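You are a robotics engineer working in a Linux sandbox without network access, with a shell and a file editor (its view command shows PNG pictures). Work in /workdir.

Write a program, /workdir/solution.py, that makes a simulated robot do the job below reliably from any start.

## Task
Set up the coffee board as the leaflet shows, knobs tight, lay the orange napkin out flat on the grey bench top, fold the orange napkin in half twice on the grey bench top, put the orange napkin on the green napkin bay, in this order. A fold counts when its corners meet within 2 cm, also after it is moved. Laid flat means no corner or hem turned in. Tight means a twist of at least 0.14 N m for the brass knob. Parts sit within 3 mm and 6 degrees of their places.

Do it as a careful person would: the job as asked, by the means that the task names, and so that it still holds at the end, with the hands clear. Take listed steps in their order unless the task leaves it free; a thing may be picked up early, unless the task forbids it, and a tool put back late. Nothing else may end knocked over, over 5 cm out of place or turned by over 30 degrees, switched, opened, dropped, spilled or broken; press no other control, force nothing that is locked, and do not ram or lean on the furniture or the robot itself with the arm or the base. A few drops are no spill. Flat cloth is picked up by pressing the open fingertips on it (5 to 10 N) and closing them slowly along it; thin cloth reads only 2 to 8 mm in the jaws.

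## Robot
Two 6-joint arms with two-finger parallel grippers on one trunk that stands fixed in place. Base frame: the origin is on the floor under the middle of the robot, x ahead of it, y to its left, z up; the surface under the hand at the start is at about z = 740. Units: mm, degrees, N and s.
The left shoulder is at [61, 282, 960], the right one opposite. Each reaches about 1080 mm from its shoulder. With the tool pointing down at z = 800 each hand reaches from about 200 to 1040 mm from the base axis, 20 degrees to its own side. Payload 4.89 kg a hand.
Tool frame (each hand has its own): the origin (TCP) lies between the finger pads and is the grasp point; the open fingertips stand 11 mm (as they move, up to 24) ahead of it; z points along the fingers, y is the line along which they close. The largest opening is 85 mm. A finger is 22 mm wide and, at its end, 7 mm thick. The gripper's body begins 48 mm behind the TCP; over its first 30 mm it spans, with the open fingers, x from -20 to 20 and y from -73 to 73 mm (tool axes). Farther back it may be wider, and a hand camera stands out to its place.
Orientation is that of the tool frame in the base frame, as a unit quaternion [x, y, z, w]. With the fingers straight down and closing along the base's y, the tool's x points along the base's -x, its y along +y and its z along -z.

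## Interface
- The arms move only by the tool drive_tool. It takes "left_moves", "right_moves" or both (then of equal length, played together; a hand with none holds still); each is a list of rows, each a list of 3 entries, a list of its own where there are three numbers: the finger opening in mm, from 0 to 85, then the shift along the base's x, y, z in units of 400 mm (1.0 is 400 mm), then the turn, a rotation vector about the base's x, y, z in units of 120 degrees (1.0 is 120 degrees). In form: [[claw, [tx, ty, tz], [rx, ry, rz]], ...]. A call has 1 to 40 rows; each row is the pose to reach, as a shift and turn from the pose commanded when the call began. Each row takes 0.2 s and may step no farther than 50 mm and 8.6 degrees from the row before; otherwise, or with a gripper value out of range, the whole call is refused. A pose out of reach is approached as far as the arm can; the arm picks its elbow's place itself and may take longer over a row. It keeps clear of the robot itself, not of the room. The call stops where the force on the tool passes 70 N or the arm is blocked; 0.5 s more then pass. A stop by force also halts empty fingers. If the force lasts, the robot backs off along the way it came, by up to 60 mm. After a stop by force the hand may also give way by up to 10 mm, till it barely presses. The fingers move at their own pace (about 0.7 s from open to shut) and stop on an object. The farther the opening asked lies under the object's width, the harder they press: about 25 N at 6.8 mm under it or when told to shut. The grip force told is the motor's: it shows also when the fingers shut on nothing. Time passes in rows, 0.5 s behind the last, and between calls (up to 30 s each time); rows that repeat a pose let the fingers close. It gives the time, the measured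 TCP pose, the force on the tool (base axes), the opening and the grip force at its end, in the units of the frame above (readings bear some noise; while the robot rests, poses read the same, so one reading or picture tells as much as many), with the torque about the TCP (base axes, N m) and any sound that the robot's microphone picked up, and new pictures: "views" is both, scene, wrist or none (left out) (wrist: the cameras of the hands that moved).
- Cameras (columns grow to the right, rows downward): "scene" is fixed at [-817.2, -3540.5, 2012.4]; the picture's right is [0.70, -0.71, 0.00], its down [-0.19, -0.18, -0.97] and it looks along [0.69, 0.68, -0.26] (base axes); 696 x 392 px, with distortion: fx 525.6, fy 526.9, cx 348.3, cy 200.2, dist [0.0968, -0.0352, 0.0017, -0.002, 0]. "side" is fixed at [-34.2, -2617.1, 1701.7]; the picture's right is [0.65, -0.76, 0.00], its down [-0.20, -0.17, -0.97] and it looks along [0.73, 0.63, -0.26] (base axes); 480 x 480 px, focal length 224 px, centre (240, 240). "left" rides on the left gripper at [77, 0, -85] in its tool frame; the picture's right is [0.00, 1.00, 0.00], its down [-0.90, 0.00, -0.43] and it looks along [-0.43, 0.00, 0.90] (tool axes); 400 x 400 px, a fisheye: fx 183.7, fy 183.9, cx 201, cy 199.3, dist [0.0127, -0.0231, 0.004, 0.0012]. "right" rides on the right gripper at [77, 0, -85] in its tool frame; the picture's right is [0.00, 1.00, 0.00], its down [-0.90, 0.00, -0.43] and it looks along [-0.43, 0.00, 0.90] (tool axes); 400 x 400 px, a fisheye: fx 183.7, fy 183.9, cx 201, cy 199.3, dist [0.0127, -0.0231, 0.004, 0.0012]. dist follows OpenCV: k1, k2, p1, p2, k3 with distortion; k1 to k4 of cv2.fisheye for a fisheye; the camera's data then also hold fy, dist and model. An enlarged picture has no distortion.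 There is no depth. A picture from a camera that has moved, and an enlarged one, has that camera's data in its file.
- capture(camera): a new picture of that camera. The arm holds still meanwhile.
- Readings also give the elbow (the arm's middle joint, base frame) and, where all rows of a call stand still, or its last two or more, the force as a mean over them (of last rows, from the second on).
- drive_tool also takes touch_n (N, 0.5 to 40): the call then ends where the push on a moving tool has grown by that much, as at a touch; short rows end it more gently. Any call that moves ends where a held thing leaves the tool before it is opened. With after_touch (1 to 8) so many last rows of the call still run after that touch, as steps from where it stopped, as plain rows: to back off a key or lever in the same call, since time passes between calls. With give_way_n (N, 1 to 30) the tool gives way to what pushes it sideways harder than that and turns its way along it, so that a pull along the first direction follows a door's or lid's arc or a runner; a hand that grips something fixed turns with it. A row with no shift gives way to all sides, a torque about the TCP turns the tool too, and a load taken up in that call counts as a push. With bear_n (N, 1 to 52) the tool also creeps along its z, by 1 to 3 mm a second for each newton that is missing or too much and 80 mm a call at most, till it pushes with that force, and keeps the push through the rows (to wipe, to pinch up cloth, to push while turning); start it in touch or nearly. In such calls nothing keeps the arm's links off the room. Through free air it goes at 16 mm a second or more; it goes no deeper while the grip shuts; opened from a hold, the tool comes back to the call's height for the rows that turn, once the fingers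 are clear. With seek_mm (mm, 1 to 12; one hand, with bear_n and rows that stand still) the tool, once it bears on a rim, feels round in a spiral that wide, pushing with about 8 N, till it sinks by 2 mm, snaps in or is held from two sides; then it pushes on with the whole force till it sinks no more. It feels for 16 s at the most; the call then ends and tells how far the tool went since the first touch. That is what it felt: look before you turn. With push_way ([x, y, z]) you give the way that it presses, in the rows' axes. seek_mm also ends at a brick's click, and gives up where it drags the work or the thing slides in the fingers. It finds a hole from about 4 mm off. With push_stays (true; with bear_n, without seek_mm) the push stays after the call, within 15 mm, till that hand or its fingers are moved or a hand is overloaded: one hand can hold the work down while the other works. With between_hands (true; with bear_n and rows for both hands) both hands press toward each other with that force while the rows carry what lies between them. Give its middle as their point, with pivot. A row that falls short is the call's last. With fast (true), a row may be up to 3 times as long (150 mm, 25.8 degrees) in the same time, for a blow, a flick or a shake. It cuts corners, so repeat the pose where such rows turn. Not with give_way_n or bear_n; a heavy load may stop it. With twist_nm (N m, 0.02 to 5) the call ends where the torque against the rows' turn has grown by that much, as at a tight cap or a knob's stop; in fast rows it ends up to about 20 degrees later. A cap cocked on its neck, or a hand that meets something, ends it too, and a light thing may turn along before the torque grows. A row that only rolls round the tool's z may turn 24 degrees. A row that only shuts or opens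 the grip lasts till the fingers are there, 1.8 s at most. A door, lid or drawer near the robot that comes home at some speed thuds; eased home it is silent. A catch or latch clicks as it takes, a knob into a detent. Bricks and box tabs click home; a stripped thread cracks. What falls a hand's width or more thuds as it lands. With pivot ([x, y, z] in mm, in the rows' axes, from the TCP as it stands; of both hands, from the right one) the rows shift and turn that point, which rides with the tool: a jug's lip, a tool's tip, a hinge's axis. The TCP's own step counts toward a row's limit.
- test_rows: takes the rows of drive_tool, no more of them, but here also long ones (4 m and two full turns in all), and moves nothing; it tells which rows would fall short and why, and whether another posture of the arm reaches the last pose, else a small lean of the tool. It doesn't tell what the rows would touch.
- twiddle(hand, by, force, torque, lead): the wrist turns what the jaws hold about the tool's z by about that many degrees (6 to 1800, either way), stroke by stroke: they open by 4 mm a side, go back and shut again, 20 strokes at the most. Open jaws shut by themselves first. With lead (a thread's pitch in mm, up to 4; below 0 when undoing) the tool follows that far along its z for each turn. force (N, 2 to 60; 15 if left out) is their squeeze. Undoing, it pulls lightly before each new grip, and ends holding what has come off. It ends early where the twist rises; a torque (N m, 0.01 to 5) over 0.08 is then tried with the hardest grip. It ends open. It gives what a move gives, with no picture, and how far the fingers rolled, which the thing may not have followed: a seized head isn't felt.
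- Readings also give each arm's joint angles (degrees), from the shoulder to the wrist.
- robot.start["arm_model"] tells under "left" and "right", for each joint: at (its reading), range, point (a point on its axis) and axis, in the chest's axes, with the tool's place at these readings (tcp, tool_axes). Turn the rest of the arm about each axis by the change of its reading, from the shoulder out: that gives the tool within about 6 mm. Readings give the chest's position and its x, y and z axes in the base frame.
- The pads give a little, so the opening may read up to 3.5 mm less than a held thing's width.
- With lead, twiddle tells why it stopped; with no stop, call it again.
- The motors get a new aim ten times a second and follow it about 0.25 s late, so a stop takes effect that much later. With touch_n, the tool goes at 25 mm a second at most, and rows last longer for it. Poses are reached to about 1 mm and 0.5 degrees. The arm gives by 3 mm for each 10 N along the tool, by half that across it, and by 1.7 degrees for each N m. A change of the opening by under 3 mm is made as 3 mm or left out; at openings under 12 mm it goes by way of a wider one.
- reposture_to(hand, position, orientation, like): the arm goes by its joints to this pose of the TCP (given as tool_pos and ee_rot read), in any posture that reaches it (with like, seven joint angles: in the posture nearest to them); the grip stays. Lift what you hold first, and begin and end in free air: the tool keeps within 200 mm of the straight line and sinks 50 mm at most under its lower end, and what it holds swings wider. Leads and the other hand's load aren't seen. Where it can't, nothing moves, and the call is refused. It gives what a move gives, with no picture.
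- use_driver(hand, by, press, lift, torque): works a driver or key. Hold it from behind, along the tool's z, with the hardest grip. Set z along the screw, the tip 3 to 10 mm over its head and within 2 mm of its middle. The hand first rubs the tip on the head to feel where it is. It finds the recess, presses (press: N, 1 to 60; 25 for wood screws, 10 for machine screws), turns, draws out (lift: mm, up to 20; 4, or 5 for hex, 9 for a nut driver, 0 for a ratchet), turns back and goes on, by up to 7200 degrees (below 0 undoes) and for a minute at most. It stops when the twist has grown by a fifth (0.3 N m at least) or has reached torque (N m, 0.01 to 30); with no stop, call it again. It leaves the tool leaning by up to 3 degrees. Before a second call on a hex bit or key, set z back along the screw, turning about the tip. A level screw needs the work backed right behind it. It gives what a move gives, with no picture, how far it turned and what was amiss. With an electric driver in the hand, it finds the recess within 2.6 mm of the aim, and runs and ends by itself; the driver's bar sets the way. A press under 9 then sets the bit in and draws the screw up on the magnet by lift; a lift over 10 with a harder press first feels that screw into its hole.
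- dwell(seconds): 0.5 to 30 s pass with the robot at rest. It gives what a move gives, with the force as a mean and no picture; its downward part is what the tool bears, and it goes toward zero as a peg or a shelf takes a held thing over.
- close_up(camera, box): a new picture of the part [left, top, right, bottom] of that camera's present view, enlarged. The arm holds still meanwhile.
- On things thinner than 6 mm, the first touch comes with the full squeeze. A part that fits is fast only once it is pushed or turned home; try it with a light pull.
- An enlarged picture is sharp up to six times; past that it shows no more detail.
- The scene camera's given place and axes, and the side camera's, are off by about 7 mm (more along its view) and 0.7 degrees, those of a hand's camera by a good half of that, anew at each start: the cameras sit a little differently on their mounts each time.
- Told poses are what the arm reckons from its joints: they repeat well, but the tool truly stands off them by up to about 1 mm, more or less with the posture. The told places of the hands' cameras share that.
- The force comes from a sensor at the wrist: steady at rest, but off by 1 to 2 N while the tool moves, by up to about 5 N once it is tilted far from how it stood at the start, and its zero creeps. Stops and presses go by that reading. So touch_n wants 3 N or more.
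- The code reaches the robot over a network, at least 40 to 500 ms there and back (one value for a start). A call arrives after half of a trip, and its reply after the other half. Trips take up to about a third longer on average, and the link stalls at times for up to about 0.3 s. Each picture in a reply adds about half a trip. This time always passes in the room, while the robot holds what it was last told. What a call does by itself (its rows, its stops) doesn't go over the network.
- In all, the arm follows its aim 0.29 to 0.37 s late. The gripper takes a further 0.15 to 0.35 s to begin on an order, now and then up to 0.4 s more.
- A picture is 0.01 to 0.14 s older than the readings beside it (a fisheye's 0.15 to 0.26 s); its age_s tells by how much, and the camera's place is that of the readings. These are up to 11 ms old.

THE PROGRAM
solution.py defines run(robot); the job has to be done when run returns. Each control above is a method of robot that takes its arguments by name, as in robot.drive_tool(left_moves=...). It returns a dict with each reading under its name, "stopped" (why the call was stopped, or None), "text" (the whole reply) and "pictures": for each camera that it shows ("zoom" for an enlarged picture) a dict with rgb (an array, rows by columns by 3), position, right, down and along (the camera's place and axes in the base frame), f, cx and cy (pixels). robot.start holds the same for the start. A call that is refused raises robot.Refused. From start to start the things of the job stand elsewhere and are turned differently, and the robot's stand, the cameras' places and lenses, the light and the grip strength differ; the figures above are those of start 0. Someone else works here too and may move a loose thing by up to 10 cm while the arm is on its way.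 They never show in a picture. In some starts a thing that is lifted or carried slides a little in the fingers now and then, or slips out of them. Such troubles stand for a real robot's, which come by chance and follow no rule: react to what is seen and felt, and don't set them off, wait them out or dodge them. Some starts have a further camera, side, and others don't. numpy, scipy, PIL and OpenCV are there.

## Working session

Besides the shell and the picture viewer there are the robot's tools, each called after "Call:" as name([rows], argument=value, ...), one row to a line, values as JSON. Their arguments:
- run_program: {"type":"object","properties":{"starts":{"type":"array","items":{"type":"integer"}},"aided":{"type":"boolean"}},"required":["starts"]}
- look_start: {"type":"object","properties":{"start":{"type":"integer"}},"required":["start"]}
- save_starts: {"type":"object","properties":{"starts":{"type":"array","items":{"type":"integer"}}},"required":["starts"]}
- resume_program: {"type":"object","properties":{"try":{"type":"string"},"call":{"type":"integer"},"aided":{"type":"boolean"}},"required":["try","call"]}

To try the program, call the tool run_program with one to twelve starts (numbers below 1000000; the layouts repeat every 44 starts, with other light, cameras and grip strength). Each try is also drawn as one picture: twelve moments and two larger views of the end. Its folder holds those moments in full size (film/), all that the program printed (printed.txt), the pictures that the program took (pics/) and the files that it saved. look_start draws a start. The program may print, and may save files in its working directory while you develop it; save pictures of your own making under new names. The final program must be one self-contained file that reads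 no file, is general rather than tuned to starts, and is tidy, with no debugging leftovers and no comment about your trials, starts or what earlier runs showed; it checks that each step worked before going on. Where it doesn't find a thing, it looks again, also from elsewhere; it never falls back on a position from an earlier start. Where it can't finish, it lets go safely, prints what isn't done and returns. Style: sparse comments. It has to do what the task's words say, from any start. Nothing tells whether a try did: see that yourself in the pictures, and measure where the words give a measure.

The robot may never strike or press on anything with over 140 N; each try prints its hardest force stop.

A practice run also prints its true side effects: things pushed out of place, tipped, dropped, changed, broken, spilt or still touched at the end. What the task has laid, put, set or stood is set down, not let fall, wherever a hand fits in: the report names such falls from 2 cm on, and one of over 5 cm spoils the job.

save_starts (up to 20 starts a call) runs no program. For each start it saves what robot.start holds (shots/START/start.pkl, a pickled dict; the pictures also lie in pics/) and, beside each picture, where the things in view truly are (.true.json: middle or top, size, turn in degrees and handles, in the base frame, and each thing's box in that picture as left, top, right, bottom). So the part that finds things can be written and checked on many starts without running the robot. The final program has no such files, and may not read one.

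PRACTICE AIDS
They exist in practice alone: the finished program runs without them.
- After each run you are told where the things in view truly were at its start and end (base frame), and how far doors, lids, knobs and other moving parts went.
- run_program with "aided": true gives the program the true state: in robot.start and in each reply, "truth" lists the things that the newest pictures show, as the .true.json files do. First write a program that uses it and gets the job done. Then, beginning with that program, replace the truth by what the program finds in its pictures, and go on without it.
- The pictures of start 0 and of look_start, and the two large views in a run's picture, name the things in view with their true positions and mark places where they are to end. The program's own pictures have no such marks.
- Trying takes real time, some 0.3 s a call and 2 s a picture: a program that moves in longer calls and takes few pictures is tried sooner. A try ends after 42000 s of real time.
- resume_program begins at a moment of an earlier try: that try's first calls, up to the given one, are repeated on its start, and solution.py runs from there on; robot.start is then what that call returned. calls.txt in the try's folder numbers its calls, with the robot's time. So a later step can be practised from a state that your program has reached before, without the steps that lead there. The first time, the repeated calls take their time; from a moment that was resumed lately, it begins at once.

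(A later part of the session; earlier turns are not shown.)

```bash
cd /workdir; cat src/h_cloth.py; cat dev/n3.py; cat dev/st3.py | cut -c1-300; cat dev/shim.py
```

```text
# ---------------------------------------------------------------- seeing cloth

SIDE = 272.0
QUARTERS = np.array([(-1, 1, 0), (1, 1, 0), (1, -1, 0), (-1, -1, 0)], float)  # near left, far left, far right, near right


def largest(mask):
    labels, count = ndimage.label(ndimage.binary_opening(mask))
    return ndimage.binary_fill_holes(labels == np.bincount(labels[labels > 0]).argmax()) if count else labels > 0


class Sheet:
    """The napkin as some pictures show it, laid out on the level that it lies on."""

    def __init__(self, scene, views, centre, reach=330, board=None):
        self.views, self.grid = views, Grid.around(centre, reach, 1.5)
        self.level = BENCH + (12 if board else 2)
        points = self.grid.points(self.level)
        ground = np.abs(board.place.local(points) - BAY)[..., :2].max(-1) < 88 if board else points[..., 0] > scene.front + 5
        seen = [scene.open_to(view, points, [board]) & ground for view in views]
        self.masks = [largest(known & (likeness(view.tones(points), "orange") > 0.9)) for view, known in zip(views, seen)]
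        self.mask = largest(np.any(self.masks, 0) & np.all([mask | ~known for mask, known in zip(self.masks, seen)], 0))
        self.share = self.mask.sum() * (self.grid.pitch / SIDE) ** 2
        if self.share < 0.04:
            raise Trouble("the napkin is not where it was")
        fringe = ndimage.binary_dilation(self.mask, iterations=2)
        self.overhangs, self.cut = (fringe & ~ground).sum() > 10, (fringe & ground & ~np.any(seen, 0)).sum() > 10
        self.depths = ndimage.distance_transform_edt(self.mask) * self.grid.pitch
        self.middle = at(points[self.mask].mean(0), BENCH)
        cells = max(cv2.findContours(self.mask.astype(np.uint8), cv2.RETR_EXTERNAL, cv2.CHAIN_APPROX_NONE)[0], key=len)[:, 0]
        line = self.grid.place(ndimage.gaussian_filter1d(cells[:, ::-1].astype(float), 1.0, 0, mode="wrap"), BENCH)
        run = np.cumsum(norm(line - np.roll(line, 1, 0)))
        line = np.column_stack([np.interp(np.arange(0, run[-1], 2.0), run, c, period=run[-1]) for c in line.T])
        self.outline = line if np.cross(line, np.roll(line, -1, 0))[:, 2].sum() > 0 else line[::-1]
        centre, size, angle = cv2.minAreaRect(line[:, :2].astype(np.float32))
        self.place = Place(at(centre, BENCH), wrap(angle, 90))
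        self.size = np.array(size[::-1] if round((angle - self.place.yaw) / 90) % 2 else size)

    def depth(self, points):
        """How far points lie inside the outline."""
        return self.grid.read(self.depths, np.reshape(points, (-1, 3)))

    def angles(self, span):
        """The outline's inner angle at each of its points, between its neighbours this far away."""
        ahead, behind = (np.roll(self.outline, by, 0) - self.outline for by in (-span // 2, span // 2))
        return (heading(behind.T) - heading(ahead.T)) % 360

    def tips(self):
        """Where on the outline it comes to a point, and at what angle."""
        angles = (self.angles(16) + self.angles(40)) / 2
        index = np.flatnonzero((angles < 150) & (angles <= ndimage.minimum_filter1d(angles, 25, mode="wrap")))
        return index, angles[index]

    def corner(self, guess, outward):
        """The farthest point of the cloth in that direction near the guess; two pictures give its height."""
        found = []
        for view, mask in zip(self.views, self.masks):
            points = self.grid.place(np.argwhere(mask), self.level)
            points = points[norm((points - guess)[:, :2]) < 50]
            if len(points):
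                far = points @ outward
                point = points[far > far.max() - 1.5].mean(0) + 0.7 * outward
                if view.shows(ring(point, 7, 8)).all():
                    found.append((point, (view.eye - point) / (view.eye[2] - self.level)))
        if not found:
            raise Trouble("a corner of the napkin is hidden")
        (a, up_a), (b, up_b) = found[0], found[-1]
        rise = np.clip((a - b) @ (up_b - up_a) / ((up_b - up_a) @ (up_b - up_a) + 1e-3), -1, 25)
        return (a + b + rise * (up_a + up_b)) / 2

    def corners(self):
        outwards = unit(self.place.rot.apply(QUARTERS))
        return np.array([self.corner(self.outline[(self.outline @ outward).argmax()], outward) for outward in outwards])

    def chamfers(self):
        """How far each corner falls short of the point where its two hems would meet."""
        shorts = []
        for outward in unit(self.place.rot.apply(QUARTERS)):
            line = np.roll(self.outline, -(self.outline @ outward).argmax(), 0)
            hems = line[9:24], line[-24:-9]
            normals = [np.cross(hem[-1] - hem[0], UP)[:2] for hem in hems]
            meeting = np.linalg.lstsq(normals, [normal @ hem.mean(0)[:2] for normal, hem in zip(normals, hems)], rcond=0.05)[0]
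            shorts.append((meeting - line[0, :2]) @ outward[:2])
        return np.array(shorts)

    def squareness(self):
        """The shortest side, and the bluntest corner's angle."""
        index = (self.outline @ self.place.rot.apply(QUARTERS).T).argmax(0)
        corners = self.outline[index]
        return norm(corners - np.roll(corners, 1, 0)).min(), self.angles(30)[index].max()


def gape(view, corner, bearing):
    """How far apart the layers' corners lie in a close view from outside, in which each hem shows as a dark line."""
    points = Grid.around(corner, 60, 0.25).points(corner[2])
    lines = 1.7 * ndimage.gaussian_laplace(np.log(view.rgb[..., 0] + 10), 1.3)
    tones = ndimage.gaussian_filter(view.tones(points), (1, 1, 0))
    cloth = largest(view.shows(points) & (tones[..., 1] > 0.3) & (tones[..., 1] + tones[..., 2] > -0.15))
    top = largest(ndimage.binary_erosion(cloth & (view.sample(view.project(points), lines) < 0.02), iterations=2))
    if not top.any():
        raise Trouble("the napkin's corners are hidden")
    tips = np.array([points[layer][(points[layer] @ way(bearing + by)).argmax()] + blur * way(bearing)
                     for layer, by, blur in ((cloth, -25, 0), (cloth, 0, 0), (cloth, 25, 0), (top, 0, 1.5))])
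    gape.last = cloth, top, tips  #dev
    gaped(view, bearing, norm(tips[:, None] - tips).max())  #dev
    return norm(tips[:, None] - tips).max()


# ---------------------------------------------------------------- moving the hands on cloth

def fingertips(point, height=0.0, opening=0.0):
    """The TCP that puts the upright fingertips this high over a point of the bench."""
    return at(point, BENCH + height + tip(opening))


def bulk(hand, pos, turn, opening=0.0):
    """The hand, wrist and forearm as balls (x, y, z, radius)."""
    rot, half = frame(*turn), opening / 2
    balls = np.array([(0, 0, 10, 14 + half), (0, 0, -35, 36 + half), (0, 39 + half / 4, -62, 27), (0, -39 - half / 4, -62, 27),
                      (-35, 0, -100, 28), (45, 0, -100, 28), (80, 0, -100, 26), (0, 0, -150, 48), (0, 0, -hand.length, 64)], float)
    balls[:, :3] = rot.apply(balls[:, :3]) + pos
    joint = hand.posture(pos, rot)[3]
    back = unit(hand.base + 450 * UP - joint)
    arm = [(*point, 62) for point in ((joint + balls[-1, :3]) / 2, joint, joint + 110 * back, joint + 220 * back)]
    return np.r_[balls, arm]


def hands_apart(poses, opening):
    """The gap between the two arms in these poses."""
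    a, b = (bulk(hand, pos, turn, opening) for hand, (pos, turn) in poses.items())
    return (norm(a[:, None, :3] - b[:, :3]) - a[:, None, 3] - b[:, 3]).min()


def arm_room(scene, hand, pos, turn):
    """The gap between the wrist or forearm and the nearest thing."""
    balls = bulk(hand, pos, turn)[7:]
    return min((np.hypot(*np.maximum(thing.gaps(balls[:, :3]), 0)) - balls[:, 3:]).min() for thing in scene.things)


def move(stops, step=48.0):
    """Takes one hand or both through their stops, and makes sure that they got there."""
    hand, options = next(iter(stops)), dict(step=step, on_cloth=True)
    guarded(hand.bot.together(*map(stops.get, hand.bot.hands), **options) if len(stops) == 2 else hand.go(*stops[hand], **options))
    for hand, own in stops.items():
        goals = [stop[0] for stop in own if stop[0] is not None]
        if goals and norm(hand.pos - goals[-1]) > 12:
            log('SHORT', hand.name, hand.pos, goals[-1], hand.turn, hand.bot.now[hand.name + '_joint angles'])  #dev
            raise Trouble(f"the {hand.name} hand did not get to its place")


def bring(scene, poses, opening):
    """Brings one hand or both to poses (position, turn); an idle hand makes way."""
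    for hand in [hand for hand in poses if hand.other not in poses and hand.other.claw > 0]:
        if abs(hand.other.pos[1] - poses[hand][0][1]) < 400 or abs(hand.other.pos[1] - hand.pos[1]) < 250:
            park(scene, hand.other)
    move({hand: way_to(scene, hand, pos, turn, opening) for hand, (pos, turn) in poses.items()})


def clings(hand):
    """Whether cloth hangs from the open fingers: it then shows under the same fingertip whichever way the hand faces."""
    under = np.array([dots((-10, 0, 10), side * np.array([30, 42, 54]), z) for side in (1, -1) for z in (30, 45, 60)])
    shares = []
    for yaw in (140, 70, 0):
        move({hand: [(None, (yaw * hand.side, 0)), (None,), (None,)]})
        tones = picture(hand).tones(tool(hand).world(under.reshape(2, -1, 3)))
        shares.append(((likeness(tones, "orange") > 0.9) & (tones[..., 1] + tones[..., 2] > -0.15)).mean(1))
    log('   clings', hand.name, np.array(shares).T.ravel())  #dev
    return np.min(shares, 0).max() > 0.2


def unsnag(scene, hand):
    """Trails the clinging napkin on the bench, and draws the finger out lengthwise while the other hand holds it."""
    outward, inward = np.array([0, hand.side, 0]), -90 * hand.side
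    scene.napkin = spot = workplace(scene) - [0, 70, 0] - 55 * outward
    park(scene, hand.other)
    move({hand: [(within_reach(hand, fingertips(spot + by * outward, height), (inward, 0)), (inward, 0), 0)
                 for by, height in ((-115, 380), (-115, 250), (145, 25))]}, step=30)
    held(scene, 'trailed')  #dev
    pinch(scene, {hand.other: (spot, -inward)}, 56)
    hand.go((spot + 140 * (outward + UP), (inward, 45), 30), (spot + 300 * (outward + UP),), step=10)
    held(scene, 'pulled')  #dev
    move({hand.other: [(None, None, 40)] + [(None,)] * 4})
    stand_up(scene.bot.hands)


def look(scene, reach=240):
    """Finds the napkin on the bench, with one camera on either side above it."""
    spots = [(scene.front + 170, scene.one(BOARD).place.pos[1] + y) for y in (-400, -650, -150, 100)]
    for _ in range(8):
        centre = at(scene.napkin, BENCH)
        above = at(np.maximum(centre + [20, 0, 0], [scene.front + 100, -np.inf, 0]), 1040)
        bring(scene, {hand: (within_reach(hand, above + [0, 150 * hand.side, 0], (0, 0)), (0, 0)) for hand in scene.bot.hands}, 85)
        try:
            sheet = Sheet(scene, [close_up(hand, ring(centre, reach)) for hand in scene.bot.hands], centre, reach + 90)
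        except Trouble:
            sheet = None
        lying = sheet and np.all(sheet.masks, 0).sum() > 0.7 * np.any(sheet.masks, 0).sum()
        snagged = [hand for hand in scene.bot.hands if not lying and clings(hand)]
        if snagged:
            unsnag(scene, snagged[0])
        elif sheet:
            scene.napkin = sheet.middle
            if not sheet.cut or reach > 300:
                return sheet
        elif reach > 300:
            scene.napkin, spots = spots[0], spots[1:] + spots[:1]
        reach = min(reach + 110, 320)
    raise Lost("the napkin is not to be found on the bench")


def touch_down(scene, pins, opening, height=50, level=0.0):
    """Stands the fingertips just over the cloth; pins gives each hand its point and yaw."""
    bring(scene, {hand: (fingertips(point, level + height), (yaw, 0)) for hand, (point, yaw) in pins.items()}, opening)
    move({hand: [(fingertips(point, level + 3, opening),), (None,)] for hand, (point, _) in pins.items()}, step=20)


def bear(paths, force):
    """Presses down along paths of (opening, level shift, turn)."""
    for hand, rows in paths.items():
        hand.claw, hand.turn[0] = float(rows[-1][0]), hand.turn[0] + rows[-1][2]
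    moves = {hand.name + "_moves": [[float(claw), list(at(shift, 0) / 400), [0, 0, turn / 120]] for claw, shift, turn in rows]
             for hand, rows in paths.items()}
    guarded(hand.bot.call("drive_tool", **moves, bear_n=force))


def lift_off(hands, height=60):
    move({hand: [(hand.pos + 14 * UP,), (hand.pos + height * UP,)] for hand in hands}, step=15)


def ramp(count):
    """Shares of a move in so many steps, with a rest before and after."""
    count = int(np.clip(np.ceil(count), 1, 35))
    return np.r_[0, 0, 0, np.arange(1, count + 1) / count, 1, 1]


def slide(scene, sheet, centre, goal, turn=0.0):
    """Presses on the napkin and takes it along: its point centre goes to the goal, and it turns about it."""
    def moved(points, share):
        return centre + (goal - centre) * share + spin(turn * share).apply(points - centre)

    centre, goal, best = at(centre, BENCH), at(goal, BENCH), (-np.inf,)
    spots = sheet.grid.points(BENCH)[::5, ::5][sheet.mask[::5, ::5]]
    lead = (spots - sheet.middle) @ (goal - centre) / (norm(goal - centre) + 3 * abs(turn) + 1e-6)
    room = np.min([thing.gaps(spots)[0].min(-1) for thing in scene.things], 0)
    for yaw in np.arange(-75, 91, 15.0):
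        firm = np.min([sheet.depth(spots + by * way(yaw + 90)) for by in (-44, 44)], 0)
        merit = 4 * np.minimum(firm, 24) + 5 * np.minimum(room, 70) + 0.3 * lead - 0.2 * norm(spots - sheet.middle)
        merit -= abs(yaw + turn / 2) / 30 + 5 * np.maximum(scene.front + 22 + 44 * abs(way(yaw + turn)[1]) - moved(spots, 1)[:, 0], 0)
        best = max(best, (merit.max(), yaw, merit.argmax()))
    yaw, spot = best[1], spots[best[2]]
    poses = [(fingertips(moved(spot, share), 3, 80), (yaw + turn * share, 0)) for share in np.linspace(0, 1, 12)]
    hand = max(scene.bot.hands, key=lambda hand: min(hand.posture(pos, frame(*lean))[0] for pos, lean in poses))
    blocked = np.isinf([scene.crowding(body(hand, *pose, 80)) for pose in poses])
    if blocked.any():
        if not blocked[0]:
            pinch(scene, {hand: (spot, yaw)}, 56)
        raise Trouble("the napkin has to be lifted past something")
    touch_down(scene, {hand: (spot, yaw)}, 80, 75)
    count = int(norm(goal - centre) / 330) + 1
    for part in range(count):
        shares = (part + ramp(max(norm(moved(spot, 1) - spot) / 10, abs(turn) / 6) / count)) / count
        bear({hand: [(80, moved(spot, share) - moved(spot, shares[0]), turn * (share - shares[0])) for share in shares]}, 4)
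    lift_off([hand])
    scene.napkin, scene.hems = moved(sheet.middle, 1), scene.hems + turn


def pull(scene, paths, turns):
    """Both hands press on the napkin and take two of its points along their paths, turning as they go."""
    hands = scene.bot.hands
    touch_down(scene, {hand: (path[0], -turns[-1] / 2) for hand, path in zip(hands, paths)}, 16)
    bear({hand: [(16, point - path[0], turn) for point, turn in zip(path, turns)] for hand, path in zip(hands, paths)}, 5)
    log('  pull', turns[-1], [hand.force for hand in hands])  #dev
    lift_off(hands)


def wipe_hem(scene, sheet):
    """Slides the near hem over the bench's edge and back, which unrolls whatever is tucked under it."""
    hand, centre = scene.bot.right, sheet.place.pos
    for lead, goal in ((-25, scene.front + sheet.size[0] / 2 - 65), (sheet.size[0] / 2 - 55, workplace(scene)[0])):
        shift = np.array([goal - centre[0], 0, 0])
        touch_down(scene, {hand: (centre + [lead, 0, 0], 0)}, 80)
        bear({hand: [(80, s * shift, 0) for s in ramp(norm(shift) / 11)]}, 4)
        lift_off([hand])
        scene.napkin = centre = centre + shift


def has_cloth(hand):
    return hand.claw == 0 and 0.7 < hand.width < 14


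def check_cloth(hands):
    if not all(map(has_cloth, hands)):
        raise Trouble("the napkin slipped out of the fingers")


def pinch(scene, nips, opening, level=0.0):
    """Gathers the cloth under the fingertips; where there is room the inner finger stays, so as not to pull against the other hand."""
    inward = {hand: way(yaw - 90 * hand.side) for hand, (_, yaw) in nips.items()}
    creep = (len(nips) - 1) / 2
    while creep > 0 and hands_apart({hand: (fingertips(point + creep * opening * inward[hand]), (yaw, 0))
                                     for hand, (point, yaw) in nips.items()}, 0) < 0:
        creep -= 0.0625
    touch_down(scene, nips, opening, level=level)
    claws = [opening] * 5 + list(range(opening - 4, 2, -4)) + [0] * 4
    bear({hand: [(claw, inward[hand] * (opening - claw) * creep, 0) for claw in claws] for hand in nips}, 7)
    move({hand: [(hand.pos + 14 * UP,), (None,)] for hand in nips}, step=7)
    log('  pinch', opening, creep, [(hand.name, hand.width, hand.force[1]) for hand in nips])  #dev


def tauten(bot, most):
    """Draws the hands apart until the cloth between them is tight; tells how far they went in all."""
    across, before = unit(at(bot.left.pos - bot.right.pos, 0)), norm(bot.left.pos - bot.right.pos)
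    steps = np.linspace(0, most / 2, int(np.clip(most / 4, 2, 40)) + 1)[1:]
    bot.call("drive_tool", **{hand.name + "_moves": [[0, list(across * hand.side * step / 400), [0, 0, 0]] for step in steps]
                              for hand in bot.hands}, touch_n=3)
    log('  taut', before, norm(bot.left.pos - bot.right.pos), [(hand.width, hand.force[1]) for hand in bot.hands])  #dev
    return norm(bot.left.pos - bot.right.pos) - before


def carry(bot, stops, step=35.0):
    """Moves the cloth between the upright hands through stops (x, y, fingertip height), turning it to face ahead."""
    across, middle = at(bot.left.pos - bot.right.pos, 0), (bot.left.pos + bot.right.pos) / 2
    now, paths = np.r_[middle - fingertips((0, 0)), heading(across) - 90], {hand: [] for hand in bot.hands}
    first = now[3]
    for stop in stops:
        goal = np.r_[stop, 0]
        for state in np.linspace(now, goal, int(abs(now[3]) / 12) + 2)[1:]:
            for hand in bot.hands:
                point = at(state, 0) + hand.side * norm(across) / 2 * way(state[3] + 90)
                paths[hand].append((fingertips(point, state[2]), (hand.turn[0] + state[3] - first, 0)))
        now = goal
    move({hand: path + [(None,)] for hand, path in paths.items()}, step=step)


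def slip_out(hand, opened):
    """Opens the fingers to this stop, and draws them lengthwise from under the cloth."""
    move({hand: [opened] + [(None,)] * 3})
    move({hand: [(hand.pos - hand.rot.apply(50 * UP),)]}, step=12)


def stand_up(hands):
    move({hand: [(at(hand.pos, max(hand.pos[2], 900)),), (at(hand.pos, max(hand.pos[2], 960)), (0, 0, 0))] for hand in hands})


# ---------------------------------------------------------------- gripping cloth by its faces

def sidelong(hand, point, height, flip=0.0, opening=0.0):
    """The stop that puts the lower pad's tip there, the hand lying along the bench's edge; flip 1 turns it over."""
    across = np.interp(point[1] * hand.side, (-190, -90), (1, 0))  # reaching across, the wrist nears the bench and its stop
    turn = (-hand.side * (76 + 28 * flip), 54 - 5 * across, -hand.side * (90 + (165 - 12 * across) * flip))
    below = frame(*turn[:2]).apply([opening / 2, 0, tip(opening)])
    return at(point, BENCH + height) - below, turn, opening


def scoop(scene, corners, depth):
    """Takes corners that hang over the bench's front edge between the pads; tells where the pads' tips are."""
    tips = {hand: np.array([scene.front - 13, corner[1] - hand.side * depth, BENCH]) for hand, corner in corners.items()}
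    clear = {hand: point + [0, hand.side * (depth + 25), 0] for hand, point in tips.items()}
    halfway = {hand: (at(point + [20, 45 * hand.side, 0], 900), (-41 * hand.side, 25, -45 * hand.side)) for hand, point in clear.items()}
    bring(scene, halfway, 78)
    move({hand: [sidelong(hand, point, 50, 0, 78), (None,)] for hand, point in clear.items()}, step=40)
    move({hand: [sidelong(hand, clear[hand], -44, 0, 78), sidelong(hand, point, -44, 0, 78), (None,)]
          for hand, point in tips.items()}, step=15)
    move({hand: [sidelong(hand, point, 0, 0, 78), (None,)] +
          [sidelong(hand, point, 2, 0, opening) for opening in (64, 50, 37, 24, 12, 0, 0, 0, 0)]
          for hand, point in tips.items()}, step=8)
    log('  scoop', [(hand.width, hand.force) for hand in tips])  #dev
    if not all(map(has_cloth, tips)):
        move({hand: [sidelong(hand, point, 0, 0, 78)] * 4 + [sidelong(hand, point, -30, 0, 78)] for hand, point in tips.items()}, step=15)
        raise Trouble("a corner of the napkin missed the pads")
    return tips
import traceback
def stroke(scene,sheet,corner,force,rows):
    outward=way(heading(corner-sheet.middle)); hand=scene.bot.hands[int(outward[1]<0)]
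    yaw=wrap(heading(outward)-90,180); corner=sheet.outline[(sheet.outline@outward).argmax()]@outward*outward+corner-corner@outward*outward
    touch_down(scene,{hand:(corner-60*outward,yaw),hand.other:(corner-280*outward,wrap(heading(outward),180))},30)
    hand.other.shift([0,0,0],5,bear_n=3,push_stays=True)
    move({hand:[(fingertips(corner-16*outward,3,30),),(None,)]},step=5)
    if force: bear({hand:[(30,np.zeros(3),0)]*rows},force)
    else: hand.shift([0,0,0],rows)
    log('  stroke',force,rows,hand.force,hand.other.force); held(scene,'ironed')
    lift_off(scene.bot.hands); held(scene,'lifted')
def run(robot):
    key='113' if robot.start['time']<1700 else '142'
    b,sc=restore(robot,STATES[key]); _CAP[0]=b.now['time']+260; sc.things.remove(sc.one(HOLDER))
    b.call('capture',camera='left'); sc.napkin=np.array(true(b,'orange napkin')[0]['own_corners']).mean(0)
    if key=='142':
        for h in b.hands: h.mount=np.zeros(6); balance(picture(h))
    K=[]
    try:
        def see(tag):
            sh=look_on_bench(sc); sketch(sc,sh,tag); E=sh.corners(); faults(sh,E); K.append(sh.chamfers().argmax()); k=K[0]
            h=b.hands[int(E[k,1]<sh.middle[1])]; o=heading(E[k]-sh.middle)
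            bring(sc,{h:(E[k]+35*way(o)+50*UP,(wrap(o-180),0))},85); keep('kink',close_up(h,ring(E[k],45)))
            return sh,E[k]
        sh,c=see('look')
        for a in ((5,10),(5,40),(10,10)):
            stroke(sc,sh,c,*a); sh,c=see('look')
            if sh.share<.7: break
    except Exception as e: log('TROUBLE',traceback.format_exc())
STATES={'113': {'things': [('board', [705.51, 389.88, 740.0], -90.09), ('leaflet', [872.14, 71.81, 740.0], -84.03), ('bridge', [752.62, 296.82, 858.0], -90.36), ('filter', [752.87, 296.81, 876.0], -90.17), ('mug', [752.85, 296.55, 748.0], -90.04), ('glass', [647.27, 230.6, 748.0], -90.11), ('dripper
ARM={'left': {'at': [11.33, 13.51, 0.0, 89.94, 103.45, 90.0, 11.36], 'range': [[-170.0, 170.0], [-95.0, 112.0], [0.0, 0.0], [2.0, 164.0], [-66.0, 273.0], [-170.0, 170.0], [-175.0, 175.0]], 'point': [[60.0, 420.0, 0.0], [32.9, 284.7, 0.0], [32.9, 284.7, 0.0], [155.9, 393.6, 413.2], [529.8, 318.7, 322.1], [504.8, 194.2, 322.1], [602.9, 174.6, 222.1]], 'axis': [[0.0, 0.0, -1.0], [0.1965, 0.9805, 0.0], [0.0, 0.0, 0.0], [0.1965, 0.9805, 0.0], [-0.1965, -0.9805, 0.0], [0.9805, -0.1965, 0.0001], [-0.0001, 0.0001, 1.0]], 'slides': [False, False, False, False, False, False, False], 'tcp': [602.9, 174.5, 80.1], 'tool_axes': [[-1.0, -0.0005, -0.0001], [-0.0005, 1.0, -0.0001], [0.0001, -0.0001, -1.0]]}, 'right': {'at': [-1.73, 16.61, 0.0, 86.59, 103.27, 89.95, -1.7], 'range': [[-170.0, 170.0], [-95.0, 112.0], [0.0, 0.0], [2.0, 164.0], [-66.0, 273.0], [-170.0, 170.0], [-175.0, 175.0]], 'point': [[60.0, -420.0, 0.0], [64.2, -282.1, 0.0], [64.2, -282.1, 0.0], [181.7, -416.7, 407.3], [563.1, -428.2, 317.7], [567.0, -301.2, 317.7], [667.1, -304.2, 217.9]], 'axis': [[0.0, 0.0, 1.0], [0.0301, 0.9995, 0.0], [0.0, 0.0, 0.0], [0.0301, 0.9995, 0.0], [-0.0301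, -0.9995, 0.0], [-0.9995, 0.0301, -0.0013], [0.0013, 0.0008, -1.0]], 'slides': [False, False, False, False, False, False, False], 'tcp': [667.2, -304.1, 75.8], 'tool_axes': [[-1.0, 0.0005, -0.0013], [0.0005, 1.0, 0.0008], [0.0013, 0.0008, -1.0]]}}
class Shim:
    def __init__(s,robot):
        s.r=robot; st=dict(robot.start); pics={}
        for n in ('left','right'):
            rep=robot.capture(camera=n); st.update(rep); pics[n]=rep['pictures'][n]
        st['pictures']=pics; st.setdefault('arm_model',ARM); s.start=st
    def __getattr__(s,k): return getattr(s.r,k)
def resumed(robot):
    b=Bot(Shim(robot))
    for h in b.hands:
        h.claw=0.0 if h.width<9 else min(85.0,h.width); z=h.rot.apply(UP); h.turn[0]=heading(h.rot.apply([0,1,0]))-90
        h.turn[1]=round(np.degrees(np.arctan2(z@way(h.turn[0]),-z[2])))
    return b
def restore(robot,state):
    b=resumed(robot); sc=Scene(b); K={k.name:k for k in COUNTS}
    sc.things=[Thing(K[n],Place(p,y)) for n,p,y in state['things']]; sc.fronts=state['fronts']
    for h,(m,w) in zip(b.hands,state['hands']): h.mount=np.array(m); h.white=np.array(w)
    return b,sc
```

```bash
cd /workdir; cat src/g_board.py
```

```text
# ---------------------------------------------------------------- handling rigid parts

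SLANTS = (0, 8, -8, 15, -15, 22, -22)


def clearing(kind):
    """The opening with which the fingers pass the thing."""
    return min(85.0, kind.width + 14)


def holds(hand, kind):
    return hand.claw < kind.width and abs(hand.width - kind.width + 1.0) < 3.5


def tool(hand):
    return Place(hand.pos, hand.rot)


def grip_point(scene, kind, place, turn):
    inset = min(15.0, (kind.height - kind.depth) / 2)
    centre = place.world(kind.aside + (kind.depth + inset) * UP)
    pos = centre - frame(*turn).apply((tip(kind.width) - inset) * UP)
    lean, floor = np.radians(abs(turn[1])), BENCH + 1.5
    if place.lean > 12 and kind.upright is not BRIDGE:
        # Beside a fallen thing, the fingertips must stay above whatever lies lower than its axis.
        tips = pos + frame(*turn).apply(dots((-11, 11), np.linspace(-1, 1, 7) * (clearing(kind) / 2 + 13), tip(kind.width)))
        for other in [other for other in scene.things if other.place.lean < 3]:
            tops = (other.place.pos[2] + other.kind.solids[:, 5])[other.gaps(tips)[0].min(0) < 3]
            floor = max([floor, *tops[tops < centre[2] - 3] + 0.8])
        if (norm((scene.cloth - pos)[:, :2]) < kind.width / 2 + 22).any():
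            floor = max(floor, kind.hull(place)[:, 2].min() + 5)
    return at(pos, max(pos[2], floor + tip(kind.width) * np.cos(lean) + 11 * np.sin(lean)))


def grips(scene, hand, thing, place, tilts=(0,), spare=12):
    """The ways in which the hand can hold the thing at this place, as (cost, side, turn, tilt against its axis)."""
    kind, ways = thing.kind, []
    facing = place.yaw if kind.period or place.lean < 1 else heading(place.axis)
    for side, flip, tilt in itertools.product(kind.sides or range(0, 180, 15), (0, 180), tilts):
        yaw = wrap(facing + side + flip)
        turn, askew = (yaw, wrap(tilt + place.tilt(yaw))), abs(place.axis @ way(yaw + 90))
        if kind.upright is BRIDGE and askew > 0.1 and not tilt:
            turn, askew = turn_of(place.rot * frame(side + flip)), 0.0
        pos = grip_point(scene, kind, place, turn)
        if askew < (0.4 if kind.width < 60 else 0.1) and abs(turn[1]) < 53 and hand.reaches(pos, turn, spare) and hand.reaches(pos + 70 * UP, turn, 1):
            points = body(hand, pos, turn, clearing(kind))
            cost = scene.crowding(points, [thing]) + 8 * scene.on_cloth(points) * (abs(turn[1]) > 25)
            for miss in thing.missed if place is thing.place else ():
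                alike = (frame(*miss).inv() * frame(*turn)).as_matrix().diagonal()
                cost += (alike[2] > 0.95) * ((alike[1] > 0.95) + 1.5 * (abs(alike[1]) > 0.95))
            if cost < np.inf:
                ways.append((cost + abs(turn[1]) / 150 + (yaw / 600) ** 2 + 20 * askew ** 2, side + flip, turn, tilt))
    return ways


def pairing(kind, takes, puts):
    """The cheapest way to take and put with one grip, as (cost, turn to take, turn to put)."""
    pairs = [(take[0] + put[0], take[2], put[2]) for take in takes for put in puts
             if take[3] == put[3] and (not kind.period or abs(wrap(take[1] - put[1], kind.period)) < 1)]
    return min(pairs, default=(np.inf,))


def free_spots(scene, thing, hand, yaw):
    """Bare spots of the bench where the hand could stand the thing, the near and roomy first."""
    spots = Grid((scene.front + 50, -300), (900, 760), 20).points(BENCH).reshape(-1, 3)
    room = scene.room_for(thing, spots, yaw)
    order = np.argsort(norm(spots - thing.place.pos) / 25 - np.minimum(room, 50))
    return [spots[k] for k in order if room[k] > 6 and hand.reaches(spots[k] + 100 * UP, (0, 0), 30)]


def cheapest(options):
    best = min(options, key=lambda option: option[0], default=[np.inf])
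    return best[1:] if best[0] < np.inf else None


def route(scene, thing, goal):
    """The grips, hand and place for the next leg; a thing beyond one hand's reach goes by a free spot on the bench."""
    kind, hands, tilts = thing.kind, scene.bot.hands, (0, 15, -15, 30, -30, 42, -42)
    puts = {hand: grips(scene, hand, thing, goal, spare=25) for hand in hands}
    options = [(*pairing(kind, grips(scene, hand, thing, thing.place), puts[hand]), hand, goal) for hand in hands]
    for hand in hands if min(option[0] for option in options) > 1.6 else ():
        takes = grips(scene, hand, thing, thing.place, tilts)
        leaning, tried = {take[3] for take in sorted(takes)[:8]}, []
        if takes and kind is not KNOB:
            cost, *turns = pairing(kind, takes, grips(scene, hand, thing, goal, tilts[1:5], 25))
            options.append((cost + 1.0, *turns, hand, goal))
        for spot in free_spots(scene, thing, hand, goal.yaw) if takes else ():
            rest = Place(spot, goal.yaw)
            if len(tried) < 5 and all(norm(spot - other) > 35 for other in tried):
                onward = min(pairing(kind, grips(scene, last, thing, rest, spare=25), puts[last])[0] for last in hands)
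                if onward < np.inf:
                    cost, *turns = pairing(kind, takes, grips(scene, hand, thing, rest, leaning))
                    options.append((cost + onward + (2.5 if kind is POST else 0.6), *turns, hand, rest))
                    tried.append(spot)
    return cheapest(options)


def righting(scene, thing, goal):
    """The grips, hand and place that stand a fallen thing up, or else lay it where that can be done."""
    kind, options = thing.kind, []
    standing, lying = (np.outer((1, -1), tilts).ravel() for tilts in ((15, 30, 38, 45, 52), (70, 90, 110, 133)))
    for hand in scene.bot.hands:
        takes, spots = grips(scene, hand, thing, thing.place, [0, *standing, *lying]), []
        for spot in free_spots(scene, thing, hand, goal.yaw) if takes else ():
            spots += [spot] * (len(spots) < 6 and all(norm(spot - other) > 70 for other in spots))
        rests = [(0, Place(spot, goal.yaw)) for spot in spots] + [(-2, goal)] * (kind is POST)
        for spot, yaw, lean in itertools.product(spots, (90, -90), kind.upright.leans[1:2]):
            rest = Place(spot, yaw) * resting(kind, lean)
            if scene.room(kind.hull(rest), [thing]).min() > 5:
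                rests += [(3 + min(grips(scene, hand, thing, rest, standing), default=[np.inf])[0], rest)]
        for extra, rest in rests:
            cost, *turns = pairing(kind, takes, grips(scene, hand, thing, rest, {take[3] for take in takes}, 25))
            options.append((cost + extra + norm(rest.pos - thing.place.pos) / 1500, *turns, hand, rest))
    return cheapest(options)


def lower(hand, goal, turn, step=5.0, touch=5.0):
    """Down to the goal, ending early at a touch; tells how much of the way is left."""
    if "left the tool" in (hand.go((goal, turn), step=step, touch_n=touch)["stopped"] or ""):
        raise Trouble("the held thing slipped out")
    return hand.pos[2] - goal[2]


def take(scene, hand, thing, turn):
    """Looks at the thing from just above, grips and lifts it; False where it has to be planned anew."""
    kind = thing.kind
    pos, rise = grip_point(scene, kind, thing.place, turn), kind.height - kind.depth + 32
    back = -frame(*turn).apply(UP) if turn[2:] or kind is BRIDGE_END else UP
    travel(scene, hand, pos + rise * back, turn, 85)
    place = pinpoint(hand, kind, thing.place, 8, True)
    if place is None:
        refind(scene, thing)
        return False
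    log(' seen', kind.name, place.pos, 'moved', place.pos - thing.place.pos, versus(scene.bot, kind.name, place))  #dev
    turned = wrap(place.yaw - thing.place.yaw) if kind.period else 0.0
    moved, thing.place = norm(place.pos - thing.place.pos), place
    if moved > 4 or abs(turned) > 8:
        return False
    turn = (turn[0] + turned, *turn[1:])
    pos = grip_point(scene, kind, place, turn)
    guarded(hand.go((pos + (rise - 22) * back, turn, clearing(kind)), (None,), (None,)))
    if lower(hand, pos, turn) < 2.5:
        hand.grip(max(kind.width - 8, 0))
    log(' gripped', kind.name, hand.width, hand.pos - pos, hand.force, scene.bot.now[hand.name + '_grasp_force'])  #dev
    if not holds(hand, kind):
        thing.missed.append(turn)
        withdraw(hand, kind)
        return False
    thing.held = tool(hand).inverse() * place
    axis, centred = thing.held.axis, thing.held.pos - thing.held.world(kind.aside) * [0, 1, 0]
    thing.gripped = thing.held = Place(centred, Rot.from_rotvec(np.cross(axis, axis * [1, 0, 1])) * thing.held.rot)
    guarded(hand.go((hand.pos + 28 * UP,), step=10))
    return True


def withdraw(hand, kind):
    hand.grip(clearing(kind))
    guarded(hand.go((hand.pos + (kind.height - kind.depth + 32) * UP,), (None, None, 85), (None,), (None,), step=20))


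def check_hold(hand, thing, most=12):
    """Measures how the thing sits in the fingers now, for it may have slid down in them by up to so much more."""
    kind, first, last = thing.kind, tool(hand) * thing.gripped, tool(hand) * thing.held
    if not holds(hand, kind):
        raise Trouble(f"the {kind.name} slipped out")
    view = close_up(hand, np.r_[kind.hull(last, 6), kind.hull(last) - most * UP, kind.hull(last) + 4 * UP])
    starts = [Place(first.pos - by * UP, first.rot) for by in range(-9 * (kind is POST), 19, 3)]
    starts += [Place(last.pos - by * UP, last.rot) for by in np.arange(0, most, 3)]
    slack, axes = [0.7, 0.5, 1.2, 1, 1.2, 3 * (kind is MUG)], tool(hand)
    if kind is LID:
        # Held by its short knob, it tips between the pads where its plug meets the rim.
        slack, axes = [0.15, 0.3, 1.2, 0.3, 2.5, 0], tool(hand) * Place((tip(kind.width) - 5) * UP)
        starts += [axes * Place(np.zeros(3), Rot.from_euler("y", by, degrees=True)) * axes.inverse() * last for by in (-9, -5, 5, 9)]
    places = [fit(kind.edges, start, [view], slack, (2, 1.2, 0.7, 0.5), axes) for start in starts]
    thing.place = max(places, key=lambda place: support(kind.edges, place, view) - min(norm(place.pos - last.pos), 14) / 200)
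    if support(kind.edges, thing.place, view) < 0.62 and most < min(kind.height - kind.depth, 34):
        return check_hold(hand, thing, min(kind.height - kind.depth, 34))
    keep('held_' + kind.name.replace(' ', '_'), view, (thing.place.pos, thing.place.rot.as_quat()))  #dev
    log(' held', kind.name, hand.width, 'change', thing.place.pos - first.pos, (thing.place.rot * first.rot.inv()).as_rotvec(degrees=True), support(kind.edges, thing.place, view), versus(hand.bot, kind.name, thing.place))  #dev
    thing.held = tool(hand).inverse() * thing.place


def aim(thing, goal, yaw):
    """The tool pose, near this yaw, that brings the held thing level onto the goal."""
    axis = thing.held.rot.apply(UP)
    tilt = wrap(np.degrees(np.arctan2(-axis[0], -axis[2])) + goal.tilt(yaw))
    if thing.kind.period:
        yaw += wrap(goal.yaw - Place(np.zeros(3), frame(yaw, tilt) * thing.held.rot).yaw, thing.kind.period)
    return goal.pos - frame(yaw, tilt).apply(thing.held.pos), (yaw, tilt)


def hover(scene, hand, thing, goal, yaw, height):
    pos, turn = aim(thing, goal, yaw)
    travel(scene, hand, pos + height * UP, turn, load=thing)
    check_hold(hand, thing)


def descend(hand, thing, goal, entry):
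    """Lets the held thing down until it bears; tells how far above the goal it then stands."""
    pos, turn = aim(thing, goal, hand.turn[0])
    level = max(hand.pos[2] + 3, pos[2] + entry + 3)
    guarded(hand.go((at(hand.pos, level),), (at(pos, level), turn), (None,)))
    if level < pos[2] + entry + 6 or lower(hand, pos + (entry + 4) * UP, turn) < 2:
        for _ in range(3):
            if entry and norm((hand.pos - pos)[:2]) > 0.25:
                hand.shift(at(pos - hand.pos, 0), 2)
        lower(hand, pos - 5 * UP, turn, 0.8 if entry in range(1, 20) else 1.5, 3.5)
    if hand.pos[2] - pos[2] > entry + 2 or thing.kind is LID:
        check_hold(hand, thing, np.clip(hand.pos[2] - pos[2] - entry + 6, 12, 36))
    thing.place = tool(hand) * thing.held
    log(' down', thing.kind.name, thing.place.pos - goal.pos, hand.force, versus(hand.bot, thing.kind.name, thing.place))  #dev
    return thing.place.pos[2] - goal.pos[2]


def hemmed_in(hand):
    """Whether the held thing meets a wall on either side, as it does in its socket."""
    across, forces = hand.rot.apply([0, 1, 0]), []
    hand.shift(3 * UP, 2)
    for by in (2, -4, 2):
        hand.shift(by * across, 3)
        hand.shift([0, 0, 0], 2)
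        forces.append(hand.force @ across)
    hand.shift(-2 * UP, 2)
    log(' hemmed', np.array(forces))  #dev
    return abs(forces[1] - forces[0]) > 2


def set_down(scene, hand, thing, rest, yaw):
    """Stands the held thing on a bare spot of the bench."""
    for attempt in range(5):
        hover(scene, hand, thing, rest, yaw, 40)
        scene.note_cloth(picture(hand))
        if scene.room_for(thing, rest.pos, rest.yaw) > 0:
            if descend(hand, thing, rest, 0) < 3 or attempt > 1:
                if rest.lean < 1:
                    thing.kind, thing.place = thing.kind.upright, Place(at(thing.place.pos, BENCH), thing.place.yaw)
                thing.missed = []
                return withdraw(hand, thing.kind)
            scene.cloth = np.r_[scene.cloth, [rest.pos]]
        rest, yaw = next_spot(scene, hand, thing), hand.turn[0]
    raise Lost(f"there is no bare spot for the {thing.kind.name}")


def next_spot(scene, hand, thing):
    for spot in free_spots(scene, thing, hand, thing.place.yaw):
        rest = Place(spot, thing.place.yaw)
        pos, turn = aim(thing, rest, hand.turn[0])
        if hand.reaches(pos, turn) and scene.crowding(body(hand, pos, turn, clearing(thing.kind)), [thing]) < 1:
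            return rest
    raise Lost(f"there is no bare spot for the {thing.kind.name}")


def check_board(scene, hand):
    """Where the board lies as seen from the hand's present pose."""
    board = scene.one(BOARD)
    view = close_up(hand, board.place.world(dots((-15, 200), (-105, 105), 16)))
    place = fit(BOARD.edges, board.place, [view], doubt(BOARD, 2, 1, 1, 0.2), (5, 3, 2, 1.2, 0.8, 0.5))
    keep('board', view, (place.pos, place.rot.as_quat()))  #dev
    log(' board', place.pos - board.place.pos, place.yaw - board.place.yaw, place.lean, support(BOARD.edges, place, view))  #dev
    if support(BOARD.edges, place, view) < 0.35:
        return None
    place = Place(at(place.pos, BENCH), place.yaw)
    if norm(place.pos - board.place.pos) > 1.5:
        scene.move_board(place)
    return place


def offset_of(hand, edges, place):
    """How far a part that is to take another stands off its place on the board."""
    points = place.world(np.concatenate([edge(place.local(hand.pos)) for edge in edges])[:, 0])
    view = close_up(hand, points[:, None] + ring(np.zeros(3), 12, 4))
    starts = [Place(place.pos + shift, place.rot) for shift in (np.zeros(3), *ring(np.zeros(3), 1.8, 6))]
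    found = max((fit(edges, start, [view], [1.5, 1.5, 0, 0, 0, 0], (1.5, 1, 0.7, 0.5)) for start in starts),
                key=lambda found: support(edges, found, view) - norm(found.pos - place.pos) / 40)
    keep('guide', view, (found.pos, found.rot.as_quat()))  #dev
    log(' guide', found.pos - place.pos, support(edges, found, view))  #dev
    return (found.pos - place.pos) * (support(edges, found, view) > 0.5)


def insert(scene, hand, thing, seat, yaw, entry, guide):
    """Carries the held thing over its seat and feels for the way in; tells whether it went home."""
    kind = thing.kind
    pecks = sorted(dots(range(-3, 4), range(-2, 3), 0), key=lambda peck: np.hypot(peck[0], 1.6 * peck[1]))
    for attempt in range(4):
        hover(scene, hand, thing, scene.one(BOARD).place * seat, yaw, entry + 32)
        board, yaw = check_board(scene, hand), hand.turn[0]
        if board is None:
            return False
        goal = board * seat
        if guide is not None:
            goal.pos += offset_of(hand, STUD if guide.kind is POST else guide.kind.edges, board * guide.seat)
        for peck in [pecks[max(attempt - 1, 0)]] if kind is KNOB else pecks[:11 + 8 * attempt]:
            nudge = spin(yaw).apply(peck) * (0.8 if kind in (POST, LID) else 1.3)
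            left = descend(hand, thing, Place(goal.pos + nudge, goal.rot), entry)
            if kind is LID and thing.place.lean > 3.5:
                continue
            if left < np.clip(entry / 2 - 1.5, 2, 10) and (kind is not POST or hemmed_in(hand)):
                log(' in', kind.name, attempt, peck)  #dev
                return True
            if not entry / 2 < left < entry + 3:
                break
        if kind is KNOB:
            # It may have caught the thread, and would then pull the post out.
            guarded(hand.go((None, (yaw + 60, hand.turn[1]))))
        if abs(hand.turn[1]) > 35:
            break
    return False


def screw_down(hand):
    """Turns a knob that sits on its stud until it is tight."""
    for _ in range(7):
        reply = hand.bot.call("twiddle", hand=hand.name, by=1800, force=20, torque=0.2, lead=1.0)
        hand.claw, hand.turn[0] = hand.width, heading(hand.rot.apply([-1, 0, 0]))
        log(' twiddle', reply['stopped'], reply.get('fingers rolled'), hand.pos, reply.get('sound'))  #dev
        said = reply["stopped"] or ""
        twist = re.search(r"about (\d+\.\d+) N m", said)
        if "torque asked for" in said or twist and float(twist[1]) > 0.165:
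            return
        if "nothing" in said:
            raise Trouble("the knob came off its stud")
    print("Not confirmed: one knob did not reach the full twist.")


def sits_right(scene, hand, thing, goal):
    """Looks at a part that has been let go, if need be from more sides; a cocked lid can seem level from one."""
    kind, proofs = thing.kind, 0
    thing.place = goal
    for swing in (0, 80, -160):
        if swing:
            turn = (hand.turn[0] + swing, 0)
            travel(scene, hand, within_reach(hand, goal.pos + (kind.height + 70) * UP, turn), turn, 85)
        place = pinpoint(hand, kind, goal, 5, True)
        if place is not None:
            log(' after', kind.name, place.pos - goal.pos, wrap(place.yaw - goal.yaw, kind.period or 1), versus(scene.bot, kind.name, goal))  #dev
            thing.place = place
            proofs += norm(place.pos - goal.pos) < 2.6 and abs(wrap(place.yaw - goal.yaw, kind.period or 1)) < 5 and place.lean < 4
            if proofs > (kind is LID):
                return True
            if place.lean > 7:
                break
    return False


def relocate(scene, thing, rests):
    """Stands a thing on the handiest of these places; one that comes to lie otherwise meanwhile is left to the caller."""
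    kind, lying, tilts = thing.kind.upright, thing.kind, SLANTS if thing.kind is BRIDGE_END else (0, 15, 30)
    for _ in range(6):
        if thing.kind is not lying:
            return
        takes = {hand: grips(scene, hand, thing, thing.place, tilts) for hand in scene.bot.hands}
        plan = cheapest([(*pairing(kind, takes[hand], grips(scene, hand, thing, rest, tilts)), hand, rest)
                         for hand in scene.bot.hands for rest in rests])
        if plan is None:
            break
        taking, putting, hand, rest = plan
        try:
            park(scene, hand.other)
            if take(scene, hand, thing, taking):
                thing.home = thing.home or thing.place
                set_down(scene, hand, thing, rest, putting[0])
                thing.place = pinpoint(hand, kind, thing.place, 8, True) or thing.place
                log('relocated', kind.name, thing.place.pos, thing.place.yaw, 'for', rest.pos, rest.yaw, 'from', thing.home.pos, thing.home.yaw)  #dev
                if norm(thing.place.pos - rest.pos) < 15:
                    return
        except Trouble:
            log(' trouble', why())  #dev
            make_safe(scene, hand, thing, rest)
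    raise Lost(f"the {kind.name} could not be moved")


def draw_out(scene, thing):
    """Takes a fallen thing that is hemmed in anywhere along it, a knob also by its faces, and lays it farther off as it lies."""
    kind, bearing, options = thing.kind, heading(thing.place.axis), []
    hull, middle = kind.hull(thing.place), kind.middle(thing.place)
    nips = [(thing.place.world(share * kind.height * UP), bearing, kind.width) for share in (0.1, 0.3, 0.5, 0.7)]
    nips += [(middle + by * way(bearing + 90), bearing + 90, kind.height) for by in (0, -7, 7) if kind.upright is KNOB]
    for hand in scene.bot.hands:
        shifts = [spot - at(middle, hull[:, 2].min()) for spot in free_spots(scene, thing, hand, 0)[:60]]
        shifts = sorted(shifts, key=lambda shift: norm(shift) / 20 - min(scene.room(hull + shift, [thing]).min(), 70))[:1]
        for shift, (point, yaw, width), skew, tilt, sink in itertools.product(shifts, nips, (0, 15, 165, 180, 195, 345), SLANTS, (10, 6, 2)):
            turn = (wrap(yaw + skew), tilt)
            pos = point - frame(*turn).apply((tip(width) - sink) * UP)
            if all(hand.reaches(point, turn) for point in (pos, pos + 70 * UP, pos + shift)):
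                cost = scene.crowding(body(hand, pos, turn, width + 8), [thing]) + norm(point - middle) / kind.height - sink / 10
                options.append((cost + (abs(tilt) + abs(wrap(skew, 180))) / 40, hand, pos, turn, width, shift))
    if cheapest(options) is None:
        return False
    hand, pos, turn, width, shift = cheapest(options)
    log('draw out', kind.name, hand.name, pos, turn, width, shift)  #dev
    try:
        park(scene, hand.other)
        travel(scene, hand, pos + 50 * UP, turn, width + 8)
        if lower(hand, pos, turn) < 4 and hand.grip(width - 10) > width - 8:
            thing.held = thing.gripped = tool(hand).inverse() * thing.place
            guarded(hand.go((hand.pos + 28 * UP,), step=10))
            travel(scene, hand, pos + shift + 35 * UP, turn, load=thing)
            lower(hand, pos + shift - 4 * UP, turn, 2.5, 3.5)
            thing.place, thing.missed = tool(hand) * thing.held, []
        withdraw(hand, kind)
    except Trouble:
        log(' trouble', why())  #dev
        make_safe(scene, hand, thing, Place(pos + shift))
    refind(scene, thing)
    return True


def make_room(scene, thing):
    """Stands the nearest loose part farther off, so that the fingers can get at the thing; the bridge itself is lifted out by an end."""
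    if thing.place.lean > 12 and thing.kind.width < 60 and draw_out(scene, thing):
        return
    hull, fast = thing.kind.hull(thing.place), [BOARD, LEAFLET, POST] + [HOLDER] * (thing.kind is POST)
    loose = [other for other in scene.things if other is not thing and other.seat is None
             and other.kind not in fast and other.gaps(hull)[0].min() < 50]
    if thing.kind.upright is BRIDGE:
        kind, thing.kind = thing.kind, BRIDGE_END
        ends = [thing.place * Place(np.zeros(3), by) for by in (0, 180)]
        end = cheapest([(grip[0], end) for end in ends for hand in scene.bot.hands for grip in grips(scene, hand, thing, end, SLANTS)])
        thing.kind, thing.place, loose = (BRIDGE_END, end[0], [thing]) if end else (kind, thing.place, loose)
    if not loose:
        raise Lost(f"neither hand can get at the {thing.kind.name}")
    other = min(loose, key=lambda other: other.gaps(hull)[0].min() - other.kind.height / 4)
    spots = [[spot for spot in free_spots(scene, other, hand, other.place.yaw) if norm(spot - hull).min() > 110] for hand in scene.bot.hands]
    log('make room', other.kind.name)  #dev
    relocate(scene, other, [Place(spot, other.place.yaw) for own in spots for spot in own[:12:3]])


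def install(scene, thing, seat, entry, guide=None, final=None):
    """Brings one part to its seat on the board; entry is how deep it goes in, guide the part that takes it."""
    kind, hand, upset = thing.kind.upright, scene.bot.left, False
    for _ in range(14):
        try:
            goal = scene.one(BOARD).place * seat
            if upset and make_safe(scene, hand, thing, goal) and kind is not KNOB:
                thing.seat = seat
                return
            upset = False
            plan = (righting if thing.kind is not kind or thing.place.lean > 12 else route)(scene, thing, goal)
            if plan is None:
                make_room(scene, thing)
                continue
            taking, putting, hand, rest = plan
            log('route', kind.name, hand.name, np.array(taking), np.array(putting), 'relay' if rest is not goal else '', rest.pos, round(rest.lean))  #dev
            park(scene, hand.other)
            if not take(scene, hand, thing, taking):
                continue
            if rest is not goal:
                set_down(scene, hand, thing, rest, putting[0])
            elif not insert(scene, hand, thing, seat, putting[0], entry, guide):
                set_down(scene, hand, thing, next_spot(scene, hand, thing), hand.turn[0])
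                recheck_board(scene, hand)
            else:
                if kind is KNOB:
                    screw_down(hand)
                withdraw(hand, kind)
                board = check_board(scene, hand) or scene.one(BOARD).place
                if sits_right(scene, hand, thing, board * (final or seat)) or kind is KNOB:
                    thing.seat = final or seat
                    return
        except Trouble:
            log(' trouble', why(), hand.width, hand.pos, [x for x in true(scene.bot, {v: k for k, v in _NM.items()}[kind.name])])  #dev
            upset = True
    raise Lost(f"the {kind.name} could not be put in its place")


def make_safe(scene, hand, thing, goal):
    """After a mishap: stands down what the hand still holds and gets clear; tells whether the thing fell into its place."""
    hand.turn[0] = heading(hand.rot.apply([0, 1, 0])) - 90
    if thing.held is not None and holds(hand, thing.kind):
        thing.place = tool(hand) * thing.held
        set_down(scene, hand, thing, next_spot(scene, hand, thing), hand.turn[0])
    else:
        back = at(thing.place.pos - hand.pos, 0)
        astray = hand.claw < thing.kind.width and norm(back) > 25
        withdraw(hand, thing.kind)
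        if norm((hand.pos - goal.pos)[:2]) < 25 and thing.kind is thing.kind.upright:
            if sits_right(scene, hand, thing, goal):
                return True
            if thing.place is goal:
                refind(scene, thing)
        elif astray:
            thing.place = Place(at(hand.pos + unit(back) * min(norm(back) / 2, 120), BENCH))
            refind(scene, thing)
    return False


def recheck_board(scene, hand):
    """Finds the board anew, and moves its parts along with it."""
    board = scene.one(BOARD)
    look_over(scene, hand, board.place.pos - [60, 0, 0])
    chart = Chart(picture(hand), Grid.around(board.place.pos, 380, 2.0))
    _, guess = chart.search(BOARD, Grid.around(board.place.pos, 120, 3.0), yaws=board.place.yaw + np.arange(-12, 13, 3.0))[0]
    view = close_up(hand, np.r_[BOARD.hull(guess, 15), BOARD.hull(board.place)])
    places = [fit(BOARD.edges, start, [view], doubt(BOARD, 6), (7, 5, 3, 2, 1.2, 0.8)) for start in (guess, board.place)]
    place = max(places, key=lambda place: support(BOARD.edges, place, view))
    log(' recheck', guess.pos - board.place.pos, place.pos - board.place.pos, place.yaw - board.place.yaw, support(BOARD.edges, place, view))  #dev
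    if support(BOARD.edges, place, view) > 0.4:
        scene.move_board(place)


def set_up_board(scene):
    """The leaflet's steps: posts, mug, bridge, knobs, dripper, filter, the three pots, the lid."""
    def seat(xy, z):
        return Place(at(xy, z))

    posts = sorted(scene.all(POST), key=lambda post: -post.place.pos[1])
    for post, socket in zip(posts, SOCKETS):
        install(scene, post, seat(socket, 8), 19)
    install(scene, scene.one(MUG), seat(WELLS["mug"], 8), 8)
    install(scene, scene.one(BRIDGE), seat(WELLS["mug"], 118), 20)
    for knob, post, socket in zip(scene.all(KNOB), posts, SOCKETS):
        install(scene, knob, seat(socket, 134.4), 4, post, seat(socket, 128))
    install(scene, scene.one(DRIPPER), seat(WELLS["mug"], 116.5), 12, scene.one(BRIDGE))
    install(scene, scene.one(FILTER), seat(WELLS["mug"], 136), 42)
    for kind in (SUGAR, MILK, GLASS):
        install(scene, scene.one(kind), seat(WELLS[kind.name], 8), 8)
    install(scene, scene.one(LID), seat(WELLS["sugar pot"], 41.7), 7, scene.one(SUGAR))
```

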